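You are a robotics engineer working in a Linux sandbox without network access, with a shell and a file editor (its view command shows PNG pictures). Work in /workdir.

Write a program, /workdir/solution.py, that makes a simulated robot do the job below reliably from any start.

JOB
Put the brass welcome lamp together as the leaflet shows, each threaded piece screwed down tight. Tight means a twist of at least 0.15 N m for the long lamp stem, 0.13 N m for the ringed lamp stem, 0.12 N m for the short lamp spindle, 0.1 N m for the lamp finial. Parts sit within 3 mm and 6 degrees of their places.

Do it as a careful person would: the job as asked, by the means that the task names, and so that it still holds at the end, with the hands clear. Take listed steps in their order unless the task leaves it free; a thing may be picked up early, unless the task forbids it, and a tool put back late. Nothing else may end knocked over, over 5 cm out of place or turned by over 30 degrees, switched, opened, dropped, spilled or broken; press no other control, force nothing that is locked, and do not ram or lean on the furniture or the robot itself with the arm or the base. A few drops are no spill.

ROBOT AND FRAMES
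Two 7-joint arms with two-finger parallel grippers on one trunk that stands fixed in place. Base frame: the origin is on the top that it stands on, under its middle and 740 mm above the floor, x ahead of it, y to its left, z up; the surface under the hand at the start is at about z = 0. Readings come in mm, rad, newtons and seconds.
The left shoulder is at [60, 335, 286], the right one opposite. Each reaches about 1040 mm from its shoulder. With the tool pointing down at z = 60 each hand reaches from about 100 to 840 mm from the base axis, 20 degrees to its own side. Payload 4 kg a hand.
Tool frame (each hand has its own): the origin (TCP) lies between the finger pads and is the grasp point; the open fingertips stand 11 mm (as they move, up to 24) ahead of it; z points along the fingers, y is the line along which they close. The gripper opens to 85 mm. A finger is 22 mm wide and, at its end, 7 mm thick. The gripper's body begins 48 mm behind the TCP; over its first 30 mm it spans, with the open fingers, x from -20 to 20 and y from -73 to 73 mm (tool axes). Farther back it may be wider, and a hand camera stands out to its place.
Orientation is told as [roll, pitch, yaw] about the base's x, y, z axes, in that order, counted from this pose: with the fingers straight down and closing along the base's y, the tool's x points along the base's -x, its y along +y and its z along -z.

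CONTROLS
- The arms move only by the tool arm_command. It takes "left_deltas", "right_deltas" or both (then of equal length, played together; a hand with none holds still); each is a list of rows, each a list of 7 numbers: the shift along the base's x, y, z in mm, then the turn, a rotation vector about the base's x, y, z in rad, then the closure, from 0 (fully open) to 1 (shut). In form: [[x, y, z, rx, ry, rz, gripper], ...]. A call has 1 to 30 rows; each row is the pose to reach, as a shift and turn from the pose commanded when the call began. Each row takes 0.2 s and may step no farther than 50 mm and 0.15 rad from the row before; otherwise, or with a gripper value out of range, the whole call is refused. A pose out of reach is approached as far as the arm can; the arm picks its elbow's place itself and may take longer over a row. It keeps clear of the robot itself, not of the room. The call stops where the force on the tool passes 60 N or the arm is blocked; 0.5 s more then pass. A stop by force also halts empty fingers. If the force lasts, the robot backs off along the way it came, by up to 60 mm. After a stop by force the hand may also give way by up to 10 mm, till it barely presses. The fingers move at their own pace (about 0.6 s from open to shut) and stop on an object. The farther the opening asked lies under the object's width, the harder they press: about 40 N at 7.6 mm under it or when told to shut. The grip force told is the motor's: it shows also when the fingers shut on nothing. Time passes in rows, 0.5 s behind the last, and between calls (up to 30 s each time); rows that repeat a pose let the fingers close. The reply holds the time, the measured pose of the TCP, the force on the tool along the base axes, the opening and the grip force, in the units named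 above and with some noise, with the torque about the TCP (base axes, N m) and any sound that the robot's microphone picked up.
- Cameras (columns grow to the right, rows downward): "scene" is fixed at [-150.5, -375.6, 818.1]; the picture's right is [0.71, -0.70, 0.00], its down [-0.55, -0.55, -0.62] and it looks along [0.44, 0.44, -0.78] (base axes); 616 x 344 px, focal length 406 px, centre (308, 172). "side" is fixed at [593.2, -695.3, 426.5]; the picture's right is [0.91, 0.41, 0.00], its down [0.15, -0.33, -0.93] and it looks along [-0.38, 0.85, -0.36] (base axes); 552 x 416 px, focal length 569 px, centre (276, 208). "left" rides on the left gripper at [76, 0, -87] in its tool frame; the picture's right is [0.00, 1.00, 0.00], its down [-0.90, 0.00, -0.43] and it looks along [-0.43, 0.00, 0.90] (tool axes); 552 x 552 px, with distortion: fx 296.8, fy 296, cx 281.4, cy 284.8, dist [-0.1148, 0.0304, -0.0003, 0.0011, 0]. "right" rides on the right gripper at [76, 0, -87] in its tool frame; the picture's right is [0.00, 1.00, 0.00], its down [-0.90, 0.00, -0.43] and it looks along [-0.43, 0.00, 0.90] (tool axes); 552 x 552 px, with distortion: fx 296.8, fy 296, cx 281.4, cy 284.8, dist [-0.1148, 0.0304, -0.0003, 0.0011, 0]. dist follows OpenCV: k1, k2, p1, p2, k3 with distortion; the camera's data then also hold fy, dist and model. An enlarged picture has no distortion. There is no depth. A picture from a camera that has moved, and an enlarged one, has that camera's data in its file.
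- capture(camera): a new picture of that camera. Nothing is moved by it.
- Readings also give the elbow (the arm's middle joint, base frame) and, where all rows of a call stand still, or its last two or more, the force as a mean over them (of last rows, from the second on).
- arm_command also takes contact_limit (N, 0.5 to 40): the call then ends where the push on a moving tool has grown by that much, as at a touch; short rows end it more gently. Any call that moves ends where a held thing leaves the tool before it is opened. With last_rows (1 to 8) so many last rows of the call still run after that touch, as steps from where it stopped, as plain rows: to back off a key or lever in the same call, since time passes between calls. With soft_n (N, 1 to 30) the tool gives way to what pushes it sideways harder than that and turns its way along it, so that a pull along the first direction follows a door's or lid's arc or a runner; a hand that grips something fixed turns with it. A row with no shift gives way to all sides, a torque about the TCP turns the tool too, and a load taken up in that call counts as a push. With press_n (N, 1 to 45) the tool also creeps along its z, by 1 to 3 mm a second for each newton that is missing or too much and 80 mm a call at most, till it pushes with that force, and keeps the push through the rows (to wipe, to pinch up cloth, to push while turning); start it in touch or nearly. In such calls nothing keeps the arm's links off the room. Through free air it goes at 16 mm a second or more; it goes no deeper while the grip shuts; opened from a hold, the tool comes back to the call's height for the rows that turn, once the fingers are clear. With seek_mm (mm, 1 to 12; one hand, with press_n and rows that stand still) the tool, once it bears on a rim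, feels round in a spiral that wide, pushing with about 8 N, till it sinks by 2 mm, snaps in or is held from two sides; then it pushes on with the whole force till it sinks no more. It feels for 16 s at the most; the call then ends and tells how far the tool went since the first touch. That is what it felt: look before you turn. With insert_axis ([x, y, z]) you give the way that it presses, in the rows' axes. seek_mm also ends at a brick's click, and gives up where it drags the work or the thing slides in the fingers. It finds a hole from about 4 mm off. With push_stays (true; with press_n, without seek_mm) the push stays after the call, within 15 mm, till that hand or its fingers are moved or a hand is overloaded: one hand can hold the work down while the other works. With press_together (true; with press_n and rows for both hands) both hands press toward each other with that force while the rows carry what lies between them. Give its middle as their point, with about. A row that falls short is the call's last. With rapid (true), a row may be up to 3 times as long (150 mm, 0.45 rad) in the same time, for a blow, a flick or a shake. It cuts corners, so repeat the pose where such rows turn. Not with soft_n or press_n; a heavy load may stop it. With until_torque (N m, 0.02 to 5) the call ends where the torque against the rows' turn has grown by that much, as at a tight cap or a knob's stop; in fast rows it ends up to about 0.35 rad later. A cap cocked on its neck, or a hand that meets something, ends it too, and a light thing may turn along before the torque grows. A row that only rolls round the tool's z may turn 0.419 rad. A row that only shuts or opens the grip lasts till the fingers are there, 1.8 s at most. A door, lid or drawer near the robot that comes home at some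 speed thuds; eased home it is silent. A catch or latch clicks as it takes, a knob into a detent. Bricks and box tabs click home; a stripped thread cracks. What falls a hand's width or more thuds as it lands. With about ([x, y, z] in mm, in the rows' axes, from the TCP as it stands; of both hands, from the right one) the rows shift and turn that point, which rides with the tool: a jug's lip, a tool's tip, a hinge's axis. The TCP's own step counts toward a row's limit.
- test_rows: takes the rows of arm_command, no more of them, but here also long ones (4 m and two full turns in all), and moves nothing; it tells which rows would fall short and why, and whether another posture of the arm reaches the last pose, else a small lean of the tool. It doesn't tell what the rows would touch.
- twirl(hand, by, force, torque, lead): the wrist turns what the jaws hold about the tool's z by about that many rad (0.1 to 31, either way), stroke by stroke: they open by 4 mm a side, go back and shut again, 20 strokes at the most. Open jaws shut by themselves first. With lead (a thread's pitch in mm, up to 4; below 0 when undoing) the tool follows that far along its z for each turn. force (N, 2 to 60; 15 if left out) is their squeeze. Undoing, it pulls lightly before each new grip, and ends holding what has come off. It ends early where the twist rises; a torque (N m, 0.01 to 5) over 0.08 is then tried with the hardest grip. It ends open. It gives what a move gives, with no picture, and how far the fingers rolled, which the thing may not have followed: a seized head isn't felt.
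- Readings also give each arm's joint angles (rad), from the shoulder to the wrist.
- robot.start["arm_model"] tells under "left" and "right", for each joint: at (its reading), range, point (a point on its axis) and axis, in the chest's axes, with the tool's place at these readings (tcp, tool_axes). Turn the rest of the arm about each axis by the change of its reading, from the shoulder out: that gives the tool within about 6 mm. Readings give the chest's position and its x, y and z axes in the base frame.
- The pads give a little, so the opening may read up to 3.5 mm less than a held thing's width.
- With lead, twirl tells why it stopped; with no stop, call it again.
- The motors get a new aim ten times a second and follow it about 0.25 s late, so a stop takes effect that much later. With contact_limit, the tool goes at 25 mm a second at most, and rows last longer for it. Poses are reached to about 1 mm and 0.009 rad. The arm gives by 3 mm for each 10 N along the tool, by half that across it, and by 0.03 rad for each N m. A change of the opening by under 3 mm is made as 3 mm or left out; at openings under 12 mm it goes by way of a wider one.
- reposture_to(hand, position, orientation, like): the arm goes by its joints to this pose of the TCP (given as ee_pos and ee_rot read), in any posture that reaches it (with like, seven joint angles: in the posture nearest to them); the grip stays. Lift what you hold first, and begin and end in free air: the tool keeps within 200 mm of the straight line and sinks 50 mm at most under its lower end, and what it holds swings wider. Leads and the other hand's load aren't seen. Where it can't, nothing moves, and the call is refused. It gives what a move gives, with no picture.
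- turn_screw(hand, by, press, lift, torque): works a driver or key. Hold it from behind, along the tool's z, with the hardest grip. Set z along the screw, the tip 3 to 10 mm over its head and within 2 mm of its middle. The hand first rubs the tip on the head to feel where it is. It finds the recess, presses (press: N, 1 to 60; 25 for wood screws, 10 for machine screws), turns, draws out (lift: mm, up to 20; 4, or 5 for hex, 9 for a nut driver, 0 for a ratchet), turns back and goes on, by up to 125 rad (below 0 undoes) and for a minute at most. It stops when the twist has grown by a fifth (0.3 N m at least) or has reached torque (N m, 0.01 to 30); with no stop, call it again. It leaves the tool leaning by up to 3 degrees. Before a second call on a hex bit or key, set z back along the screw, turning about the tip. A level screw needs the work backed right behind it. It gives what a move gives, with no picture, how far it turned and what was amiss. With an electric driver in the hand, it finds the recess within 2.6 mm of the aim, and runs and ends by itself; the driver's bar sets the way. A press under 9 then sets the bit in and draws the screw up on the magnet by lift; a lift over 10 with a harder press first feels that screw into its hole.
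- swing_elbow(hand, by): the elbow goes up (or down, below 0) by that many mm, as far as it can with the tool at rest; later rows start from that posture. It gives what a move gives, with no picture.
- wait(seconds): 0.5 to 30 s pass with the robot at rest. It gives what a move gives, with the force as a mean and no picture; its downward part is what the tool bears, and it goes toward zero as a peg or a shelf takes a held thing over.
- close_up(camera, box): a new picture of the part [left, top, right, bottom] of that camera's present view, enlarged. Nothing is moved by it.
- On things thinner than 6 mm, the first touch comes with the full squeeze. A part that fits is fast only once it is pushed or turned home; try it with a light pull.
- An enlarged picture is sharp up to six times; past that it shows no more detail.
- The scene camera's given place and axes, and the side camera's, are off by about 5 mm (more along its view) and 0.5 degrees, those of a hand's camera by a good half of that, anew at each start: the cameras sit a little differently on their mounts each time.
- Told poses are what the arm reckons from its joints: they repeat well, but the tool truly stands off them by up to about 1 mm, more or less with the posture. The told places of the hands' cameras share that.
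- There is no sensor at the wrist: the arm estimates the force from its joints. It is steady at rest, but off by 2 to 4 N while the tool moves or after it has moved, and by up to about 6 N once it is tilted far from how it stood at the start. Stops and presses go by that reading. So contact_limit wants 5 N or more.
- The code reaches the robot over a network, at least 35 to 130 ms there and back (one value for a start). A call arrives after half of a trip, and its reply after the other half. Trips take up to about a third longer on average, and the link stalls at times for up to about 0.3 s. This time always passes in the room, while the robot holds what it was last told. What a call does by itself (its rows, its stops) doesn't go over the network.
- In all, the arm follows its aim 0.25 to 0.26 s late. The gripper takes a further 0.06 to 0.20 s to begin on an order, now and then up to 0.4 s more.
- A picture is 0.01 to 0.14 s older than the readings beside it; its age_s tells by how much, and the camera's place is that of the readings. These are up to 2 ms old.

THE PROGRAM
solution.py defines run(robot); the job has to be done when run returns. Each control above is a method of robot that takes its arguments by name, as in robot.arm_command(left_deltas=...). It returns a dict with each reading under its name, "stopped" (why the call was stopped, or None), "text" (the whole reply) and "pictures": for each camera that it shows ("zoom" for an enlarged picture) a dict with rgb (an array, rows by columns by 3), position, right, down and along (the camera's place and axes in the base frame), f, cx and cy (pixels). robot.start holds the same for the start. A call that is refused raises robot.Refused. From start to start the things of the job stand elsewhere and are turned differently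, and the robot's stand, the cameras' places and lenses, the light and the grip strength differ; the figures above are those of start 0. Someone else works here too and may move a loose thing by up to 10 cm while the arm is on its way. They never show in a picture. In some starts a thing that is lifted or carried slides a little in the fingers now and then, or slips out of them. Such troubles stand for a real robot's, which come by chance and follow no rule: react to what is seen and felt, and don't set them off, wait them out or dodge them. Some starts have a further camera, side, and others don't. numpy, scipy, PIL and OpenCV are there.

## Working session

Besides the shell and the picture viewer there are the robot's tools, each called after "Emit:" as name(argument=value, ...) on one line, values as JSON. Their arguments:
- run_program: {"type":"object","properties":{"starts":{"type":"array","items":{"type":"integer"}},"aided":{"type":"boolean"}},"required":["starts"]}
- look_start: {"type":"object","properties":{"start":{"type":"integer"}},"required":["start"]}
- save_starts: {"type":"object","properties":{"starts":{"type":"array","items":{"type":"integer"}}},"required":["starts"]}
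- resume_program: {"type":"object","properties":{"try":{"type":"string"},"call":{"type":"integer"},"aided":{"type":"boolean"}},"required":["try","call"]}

Start 0 reads:
clock: 0.0
left_ee_pos: [390.3, 242.5, 295.1]
left_ee_rot: [0.0, 0.0, 0.0]
left_contact_force: [0.0, 0.0, 0.0]
left_ft_torque: [0.0, 0.0, 0.0]
left_grip_width: 85.2
left_grasp_force: 0.1
left_joint angles: [-0.051, 0.12, -0.344, 1.78, 0.042, 1.25, 2.838]
left_elbow: [108.0, 338.0, 704.0]
right_ee_pos: [457.1, -46.2, 251.9]
right_ee_rot: [0.0, 0.0, 0.002]
right_contact_force: [0.0, 0.0, 0.0]
right_ft_torque: [0.0, 0.0, 0.0]
right_grip_width: 85.2
right_grasp_force: 0.0
right_joint angles: [0.4, 0.497, -0.349, 1.415, 0.171, 1.26, 2.381]
right_elbow: [244.9, -257.9, 656.8]
chest position: [0.0, 0.1, 285.9]
chest axes: [[1.0, 0.0004, 0.0], [-0.0004, 1.0, 0.0], [0.0, 0.0, 1.0]]
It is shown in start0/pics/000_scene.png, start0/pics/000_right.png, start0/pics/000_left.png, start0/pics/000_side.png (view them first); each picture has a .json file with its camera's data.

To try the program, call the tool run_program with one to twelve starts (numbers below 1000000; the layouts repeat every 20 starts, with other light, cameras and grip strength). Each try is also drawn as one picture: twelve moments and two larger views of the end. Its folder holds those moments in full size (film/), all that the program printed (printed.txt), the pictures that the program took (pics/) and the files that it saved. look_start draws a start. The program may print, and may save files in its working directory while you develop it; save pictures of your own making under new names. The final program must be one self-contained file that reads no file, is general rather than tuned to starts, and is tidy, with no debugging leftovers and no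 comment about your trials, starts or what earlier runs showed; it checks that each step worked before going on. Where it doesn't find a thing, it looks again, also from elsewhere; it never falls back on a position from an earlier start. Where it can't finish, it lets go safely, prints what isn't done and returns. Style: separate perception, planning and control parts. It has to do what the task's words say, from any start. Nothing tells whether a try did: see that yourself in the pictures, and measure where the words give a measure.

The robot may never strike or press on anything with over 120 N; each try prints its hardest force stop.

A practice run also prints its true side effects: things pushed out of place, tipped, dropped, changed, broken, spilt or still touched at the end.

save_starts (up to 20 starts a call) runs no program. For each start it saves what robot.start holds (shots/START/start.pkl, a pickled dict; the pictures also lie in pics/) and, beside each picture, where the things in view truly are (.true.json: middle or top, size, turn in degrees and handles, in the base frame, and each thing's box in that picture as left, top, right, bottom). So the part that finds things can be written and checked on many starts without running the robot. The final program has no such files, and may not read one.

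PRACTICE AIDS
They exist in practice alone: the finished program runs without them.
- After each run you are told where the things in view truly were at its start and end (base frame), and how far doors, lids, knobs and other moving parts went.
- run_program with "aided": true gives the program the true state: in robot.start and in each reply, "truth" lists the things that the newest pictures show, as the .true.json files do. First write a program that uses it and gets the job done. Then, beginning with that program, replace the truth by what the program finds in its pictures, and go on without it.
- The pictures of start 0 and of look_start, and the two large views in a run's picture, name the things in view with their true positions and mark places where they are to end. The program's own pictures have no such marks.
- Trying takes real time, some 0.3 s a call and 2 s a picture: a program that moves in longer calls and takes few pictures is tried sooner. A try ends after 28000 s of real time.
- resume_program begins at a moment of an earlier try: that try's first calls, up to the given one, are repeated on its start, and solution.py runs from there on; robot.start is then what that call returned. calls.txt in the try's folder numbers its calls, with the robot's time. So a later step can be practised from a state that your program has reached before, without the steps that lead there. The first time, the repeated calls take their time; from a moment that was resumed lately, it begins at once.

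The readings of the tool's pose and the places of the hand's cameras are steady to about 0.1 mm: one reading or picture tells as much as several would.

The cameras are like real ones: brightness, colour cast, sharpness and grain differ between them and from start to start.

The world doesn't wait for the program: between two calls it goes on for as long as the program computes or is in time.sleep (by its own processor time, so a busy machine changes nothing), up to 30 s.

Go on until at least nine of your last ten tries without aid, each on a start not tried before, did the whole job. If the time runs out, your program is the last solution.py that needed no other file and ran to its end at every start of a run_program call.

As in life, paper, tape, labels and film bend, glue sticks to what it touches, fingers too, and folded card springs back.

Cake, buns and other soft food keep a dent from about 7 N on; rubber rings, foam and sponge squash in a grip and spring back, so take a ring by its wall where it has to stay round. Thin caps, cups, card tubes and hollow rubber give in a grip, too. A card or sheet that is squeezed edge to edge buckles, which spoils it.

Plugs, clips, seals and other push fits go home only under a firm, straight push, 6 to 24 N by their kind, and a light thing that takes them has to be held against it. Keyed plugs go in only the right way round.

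```bash
cd /workdir; ls -laR . | head -60; nproc; free -g; python3 -V
```

```text
.:
total 16
drwxr-xr-x  4 agent agent 4096 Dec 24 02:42 .
drwxr-xr-x 22 root  root  4096 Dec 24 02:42 ..
drwxr-xr-x  2 agent agent 4096 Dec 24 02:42 pics
drwxr-xr-x  3 agent agent 4096 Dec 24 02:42 start0

./pics:
total 8
drwxr-xr-x 2 agent agent 4096 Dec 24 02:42 .
drwxr-xr-x 4 agent agent 4096 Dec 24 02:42 ..

./start0:
total 12
drwxr-xr-x 3 agent agent 4096 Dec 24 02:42 .
drwxr-xr-x 4 agent agent 4096 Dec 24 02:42 ..
drwxr-xr-x 2 agent agent 4096 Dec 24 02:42 pics

./start0/pics:
total 1356
drwxr-xr-x 2 agent agent   4096 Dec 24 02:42 .
drwxr-xr-x 3 agent agent   4096 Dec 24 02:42 ..
-rw-r--r-- 1 agent agent    271 Jan  1  1970 000_left.json
-rw-r--r-- 1 agent agent 353317 Jan  1  1970 000_left.png
-rw-r--r-- 1 agent agent    271 Jan  1  1970 000_right.json
-rw-r--r-- 1 agent agent 348578 Jan  1  1970 000_right.png
-rw-r--r-- 1 agent agent    197 Jan  1  1970 000_scene.json
-rw-r--r-- 1 agent agent 326900 Jan  1  1970 000_scene.png
-rw-r--r-- 1 agent agent    195 Jan  1  1970 000_side.json
-rw-r--r-- 1 agent agent 326946 Jan  1  1970 000_side.png
2
               total        used        free      shared  buff/cache   available
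Mem:               3           0           3           0           0           3
Swap:              0           0           0
Python 3.13.15
```

View /workdir/start0/pics/000_scene.png

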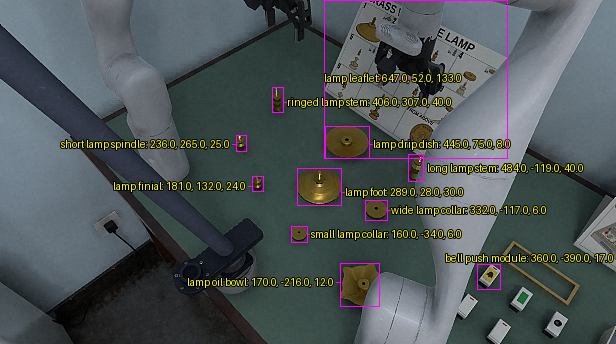

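View /workdir/start0/pics/000_right.png

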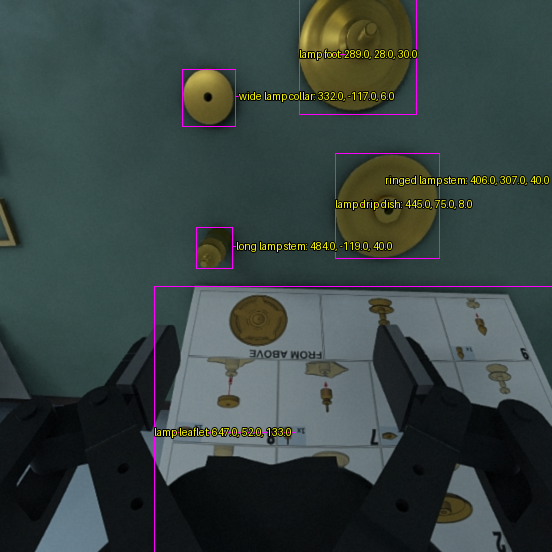

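View /workdir/start0/pics/000_left.png

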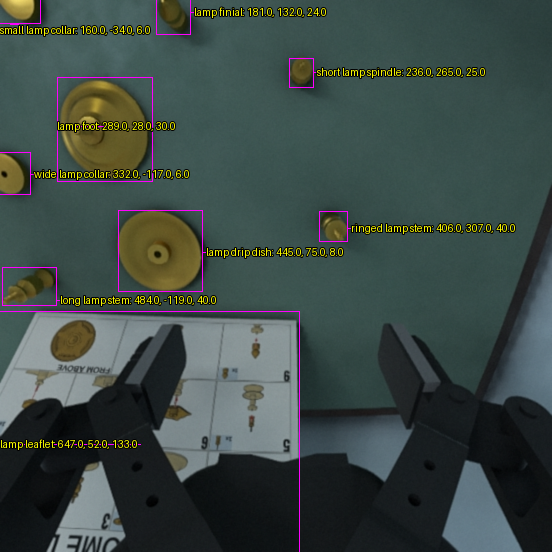

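View /workdir/start0/pics/000_side.png

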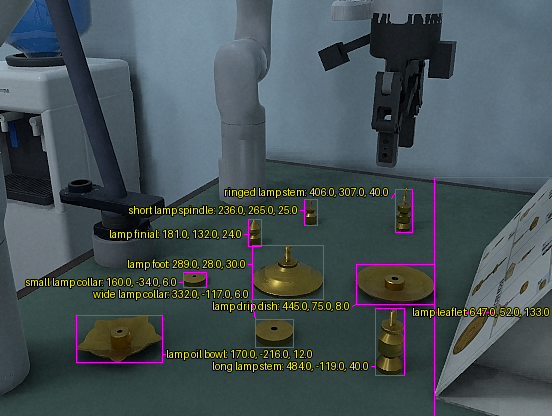

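Emit:
save_starts(starts=[0,1,2,3,4,5,6,7,8,9,10,11,12,13,14,15,16,17,18,19])

```text
shots/0: start.pkl, pics/000_scene.true.json, pics/000_right.true.json, pics/000_left.true.json, pics/000_side.true.json
shots/1: start.pkl, pics/000_scene.true.json, pics/000_right.true.json, pics/000_left.true.json, pics/000_side.true.json
shots/2: start.pkl, pics/000_scene.true.json, pics/000_right.true.json, pics/000_left.true.json, pics/000_side.true.json
shots/3: start.pkl, pics/000_scene.true.json, pics/000_right.true.json, pics/000_left.true.json, pics/000_side.true.json
shots/4: start.pkl, pics/000_scene.true.json, pics/000_right.true.json, pics/000_left.true.json, pics/000_side.true.json
shots/5: start.pkl, pics/000_scene.true.json, pics/000_right.true.json, pics/000_left.true.json, pics/000_side.true.json
shots/6: start.pkl, pics/000_scene.true.json, pics/000_right.true.json, pics/000_left.true.json, pics/000_side.true.json
shots/7: start.pkl, pics/000_scene.true.json, pics/000_right.true.json, pics/000_left.true.json, pics/000_side.true.json
shots/8: start.pkl, pics/000_scene.true.json, pics/000_right.true.json, pics/000_left.true.json, pics/000_side.true.json
shots/9: start.pkl, pics/000_scene.true.json, pics/000_right.true.json, pics/000_left.true.json, pics/000_side.true.json
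shots/10: start.pkl, pics/000_scene.true.json, pics/000_right.true.json, pics/000_left.true.json, pics/000_side.true.json
shots/11: start.pkl, pics/000_scene.true.json, pics/000_right.true.json, pics/000_left.true.json, pics/000_side.true.json
shots/12: start.pkl, pics/000_scene.true.json, pics/000_right.true.json, pics/000_left.true.json, pics/000_side.true.json
shots/13: start.pkl, pics/000_scene.true.json, pics/000_right.true.json, pics/000_left.true.json, pics/000_side.true.json
shots/14: start.pkl, pics/000_scene.true.json, pics/000_right.true.json, pics/000_left.true.json, pics/000_side.true.json
shots/15: start.pkl, pics/000_scene.true.json, pics/000_right.true.json, pics/000_left.true.json, pics/000_side.true.json
shots/16: start.pkl, pics/000_scene.true.json, pics/000_right.true.json, pics/000_left.true.json, pics/000_side.true.json
shots/17: start.pkl, pics/000_scene.true.json, pics/000_right.true.json, pics/000_left.true.json, pics/000_side.true.json
shots/18: start.pkl, pics/000_scene.true.json, pics/000_right.true.json, pics/000_left.true.json, pics/000_side.true.json
shots/19: start.pkl, pics/000_scene.true.json, pics/000_right.true.json, pics/000_left.true.json, pics/000_side.true.json
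```

```bash
cd /workdir; cat start0/pics/*.json; ls -R shots | head -40; pip list 2>/dev/null
```

```text
{"position": [313.1, 243.4, 382.1], "right": [0.0002, 1.0, 0.0005], "down": [0.9027, -0.0004, 0.4303], "along": [0.4303, 0.0003, -0.9027], "f": 296.8, "cx": 281.4, "cy": 284.8, "fy": 296.0, "dist": [-0.1148, 0.0304, -0.0003, 0.0011, 0], "model": "radial", "age_s": 0.036}{"position": [379.4, -47.0, 338.8], "right": [-0.0007, 1.0, 0.0003], "down": [0.9027, 0.0005, 0.4303], "along": [0.4303, 0.0006, -0.9027], "f": 296.8, "cx": 281.4, "cy": 284.8, "fy": 296.0, "dist": [-0.1148, 0.0304, -0.0003, 0.0011, 0], "model": "radial", "age_s": 0.036}{"position": [-150.5, -375.6, 818.1], "right": [0.7107, -0.7035, 0.0], "down": [-0.5492, -0.5548, -0.6249], "along": [0.4396, 0.4441, -0.7807], "f": 405.7, "cx": 308.0, "cy": 172.0, "age_s": 0.022}{"position": [593.2, -695.3, 426.5], "right": [0.9115, 0.4112, 0.0], "down": [0.1478, -0.3277, -0.9332], "along": [-0.3837, 0.8506, -0.3595], "f": 569.1, "cx": 276.0, "cy": 208.0, "age_s": 0.046}shots:
0
1
10
11
12
13
14
15
16
17
18
19
2
3
4
5
6
7
8
9

shots/0:
pics
start.pkl

shots/0/pics:
000_left.json
000_left.png
000_left.true.json
000_right.json
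000_right.png
000_right.true.json
000_scene.json
000_scene.png
000_scene.true.json
000_side.json
000_side.png
000_side.true.json
```

```bash
cd /workdir; cat shots/0/pics/000_scene.true.json; echo; python3 -c "
import pickle
s=pickle.load(open('shots/0/start.pkl','rb'))
for k,v in s.items():
    if k=='pictures':
        for c,p in v.items(): print(c,{a:(b if a!='rgb' else b.shape) for a,b in p.items()})
    else: print(k,':',v)
"; python3 -c "
import numpy, scipy, PIL, cv2; print(numpy.__version__, scipy.__version__, PIL.__version__, cv2.__version__)"; python3 -c "import matplotlib" ; which gcc g++
```

```text
{"time_s": 0.0, "things": [{"name": "lamp foot", "centre": [289.0, 28.0, 30.0], "size": [110.0, 110.0, 60.0], "yaw": 164.0, "tilt": 0, "foot_top_z": [0.0, 60.0], "box": [297, 168, 341, 205]}, {"name": "lamp drip dish", "centre": [445.0, 75.0, 8.0], "size": [116.0, 116.0, 16.0], "yaw": 93.0, "tilt": 0, "foot_top_z": [0.0, 16.0], "box": [325, 126, 369, 158]}, {"name": "wide lamp collar", "centre": [332.0, -117.0, 6.0], "size": [50.0, 50.0, 12.0], "yaw": -136.0, "tilt": 0, "foot_top_z": [0.0, 12.0], "box": [365, 200, 387, 220]}, {"name": "lamp oil bowl", "centre": [170.0, -216.0, 12.0], "size": [103.0, 98.0, 23.0], "yaw": 108.0, "tilt": 0, "foot_top_z": [0.0, 23.0], "box": [340, 263, 379, 306]}, {"name": "small lamp collar", "centre": [160.0, -34.0, 6.0], "size": [36.0, 36.0, 11.0], "yaw": -141.0, "tilt": 0, "foot_top_z": [0.0, 11.0], "box": [291, 226, 307, 242]}, {"name": "long lamp stem", "centre": [484.0, -119.0, 40.0], "size": [32.0, 32.0, 80.0], "yaw": 27.0, "tilt": 0, "foot_top_z": [0.0, 80.0], "box": [408, 154, 423, 181]}, {"name": "ringed lamp stem", "centre": [406.0, 307.0, 40.0], "size": [28.0, 28.0, 80.0], "yaw": 130.0, "tilt": 0, "foot_top_z": [0.0, 80.0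], "box": [272, 87, 283, 112]}, {"name": "short lamp spindle", "centre": [236.0, 265.0, 25.0], "size": [24.0, 24.0, 49.0], "yaw": 50.0, "tilt": 0, "foot_top_z": [0.0, 49.0], "box": [236, 135, 246, 151]}, {"name": "lamp finial", "centre": [181.0, 132.0, 24.0], "size": [24.0, 24.0, 47.0], "yaw": 91.0, "tilt": 0, "foot_top_z": [0.0, 47.0], "box": [252, 176, 263, 191]}, {"name": "lamp leaflet", "centre": [647.0, 52.0, 133.0], "size": [420.0, 193.0, 265.0], "yaw": -92.0, "tilt": 0, "foot_top_z": [0.0, 265.0], "box": [324, 0, 507, 158]}, {"name": "bell push module", "centre": [360.0, -390.0, 17.0], "size": [22.0, 45.0, 33.0], "yaw": -90.0, "tilt": 0, "foot_top_z": [0.0, 33.0], "box": [477, 264, 500, 289]}]}
stopped : None
text : clock: 0.0
left_ee_pos: [390.3, 242.5, 295.1]
left_ee_rot: [0.0, 0.0, 0.0]
left_contact_force: [0.0, 0.0, 0.0]
left_ft_torque: [0.0, 0.0, 0.0]
left_grip_width: 85.2
left_grasp_force: 0.1
left_joint angles: [-0.051, 0.12, -0.344, 1.78, 0.042, 1.25, 2.838]
left_elbow: [108.0, 338.0, 704.0]
right_ee_pos: [457.1, -46.2, 251.9]
right_ee_rot: [0.0, 0.0, 0.002]
right_contact_force: [0.0, 0.0, 0.0]
right_ft_torque: [0.0, 0.0, 0.0]
right_grip_width: 85.2
right_grasp_force: 0.0
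right_joint angles: [0.4, 0.497, -0.349, 1.415, 0.171, 1.26, 2.381]
right_elbow: [244.9, -257.9, 656.8]
chest position: [0.0, 0.1, 285.9]
chest axes: [[1.0, 0.0004, 0.0], [-0.0004, 1.0, 0.0], [0.0, 0.0, 1.0]]
clock : 0.0
left_ee_pos : [390.3, 242.5, 295.1]
left_ee_rot : [0.0, 0.0, 0.0]
left_contact_force : [0.0, 0.0, 0.0]
left_ft_torque : [0.0, 0.0, 0.0]
left_grip_width : 85.2
left_grasp_force : 0.1
left_joint angles : [-0.051, 0.12, -0.344, 1.78, 0.042, 1.25, 2.838]
left_elbow : [108.0, 338.0, 704.0]
right_ee_pos : [457.1, -46.2, 251.9]
right_ee_rot : [0.0, 0.0, 0.002]
right_contact_force : [0.0, 0.0, 0.0]
right_ft_torque : [0.0, 0.0, 0.0]
right_grip_width : 85.2
right_grasp_force : 0.0
right_joint angles : [0.4, 0.497, -0.349, 1.415, 0.171, 1.26, 2.381]
right_elbow : [244.9, -257.9, 656.8]
chest position : [0.0, 0.1, 285.9]
chest axes : [[1.0, 0.0004, 0.0], [-0.0004, 1.0, 0.0], [0.0, 0.0, 1.0]]
scene {'position': array([-150.5, -375.6,  818.1]), 'right': array([ 0.7107, -0.7035,  0.    ]), 'down': array([-0.5492, -0.5548, -0.6249]), 'along': array([ 0.4396,  0.4441, -0.7807]), 'f': 405.7, 'cx': 308.0, 'cy': 172.0, 'age_s': 0.022, 'rgb': (344, 616, 3)}
right {'position': array([379.4, -47. , 338.8]), 'right': array([-7.e-04,  1.e+00,  3.e-04]), 'down': array([9.027e-01, 5.000e-04, 4.303e-01]), 'along': array([ 4.303e-01,  6.000e-04, -9.027e-01]), 'f': 296.8, 'cx': 281.4, 'cy': 284.8, 'fy': 296.0, 'dist': array([-0.1148,  0.0304, -0.0003,  0.0011,  0.    ]), 'model': 'radial', 'age_s': 0.036, 'rgb': (552, 552, 3)}
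left {'position': array([313.1, 243.4, 382.1]), 'right': array([2.e-04, 1.e+00, 5.e-04]), 'down': array([ 9.027e-01, -4.000e-04,  4.303e-01]), 'along': array([ 4.303e-01,  3.000e-04, -9.027e-01]), 'f': 296.8, 'cx': 281.4, 'cy': 284.8, 'fy': 296.0, 'dist': array([-0.1148,  0.0304, -0.0003,  0.0011,  0.    ]), 'model': 'radial', 'age_s': 0.036, 'rgb': (552, 552, 3)}
side {'position': array([ 593.2, -695.3,  426.5]), 'right': array([0.9115, 0.4112, 0.    ]), 'down': array([ 0.1478, -0.3277, -0.9332]), 'along': array([-0.3837,  0.8506, -0.3595]), 'f': 569.1, 'cx': 276.0, 'cy': 208.0, 'age_s': 0.046, 'rgb': (416, 552, 3)}
arm_model : {'left': {'at': [-0.05114, 0.12043, -0.34453, 1.77971, 0.04259, 1.24948, 2.83721], 'range': [[-3.05433, 3.05433], [-2.19911, 2.19911], [-3.05433, 3.05433], [0.03491, 2.53073], [-3.05433, 3.05433], [-2.04204, 2.04204], [-3.05433, 3.05433]], 'point': [[60.0, 330.0, -128.3], [59.7, 335.4, 0.0], [84.6, 343.0, 208.9], [108.0, 338.2, 418.0], [294.8, 272.8, 352.3], [390.6, 242.5, 318.8], [390.5, 242.4, 151.3]], 'axis': [[0.0, 0.0, -1.0], [-0.0511, 0.9987, 0.0], [0.1199, 0.0061, 0.9928], [0.2867, 0.9572, -0.0406], [0.905, -0.2845, -0.3164], [0.2998, 0.954, -0.0002], [-0.0007, 0.0, -1.0]], 'slides': [False, False, False, False, False, False, False], 'tcp': [390.4, 242.4, 9.3], 'tool_axes': [[-1.0, 0.0001, 0.0007], [0.0001, 1.0, 0.0], [-0.0007, 0.0, -1.0]]}, 'right': {'at': [0.39985, 0.49672, -0.34872, 1.41564, 0.17157, 1.2596, 2.37993], 'range': [[-3.05433, 3.05433], [-2.19911, 2.19911], [-3.05433, 3.05433], [0.03491, 2.53073], [-3.05433, 3.05433], [-2.04204, 2.04204], [-3.05433, 3.05433]], 'point': [[60.0, -330.0, -128.3], [62.1, -335.0, 0.0], [156.9, -301.8, 185.0], [245.1, -258.0, 371.0], [384.5, -116.2, 308.1], [457.3, -46.4, 275.7], [457.1, -46.3, 108.2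]], 'axis': [[0.0, 0.0, 1.0], [-0.3893, 0.9211, 0.0], [-0.4389, -0.1855, -0.8792], [-0.6425, 0.7488, 0.1628], [-0.6884, -0.6574, 0.3065], [-0.6906, 0.7233, 0.0003], [0.0005, 0.0, 1.0]], 'slides': [False, False, False, False, False, False, False], 'tcp': [457.1, -46.3, -33.8], 'tool_axes': [[-1.0, -0.0005, 0.0005], [-0.0005, 1.0, 0.0], [-0.0005, 0.0, -1.0]]}}
2.3.5 1.16.1 12.3.0 4.12.0Traceback (most recent call last):
  File "<string>", line 1, in <module>
    import matplotlib
ModuleNotFoundError: No module named 'matplotlib'
which: no gcc in (/usr/local/sbin:/usr/local/bin:/usr/sbin:/usr/bin:/sbin:/bin)
which: no g++ in (/usr/local/sbin:/usr/local/bin:/usr/sbin:/usr/bin:/sbin:/bin)
```

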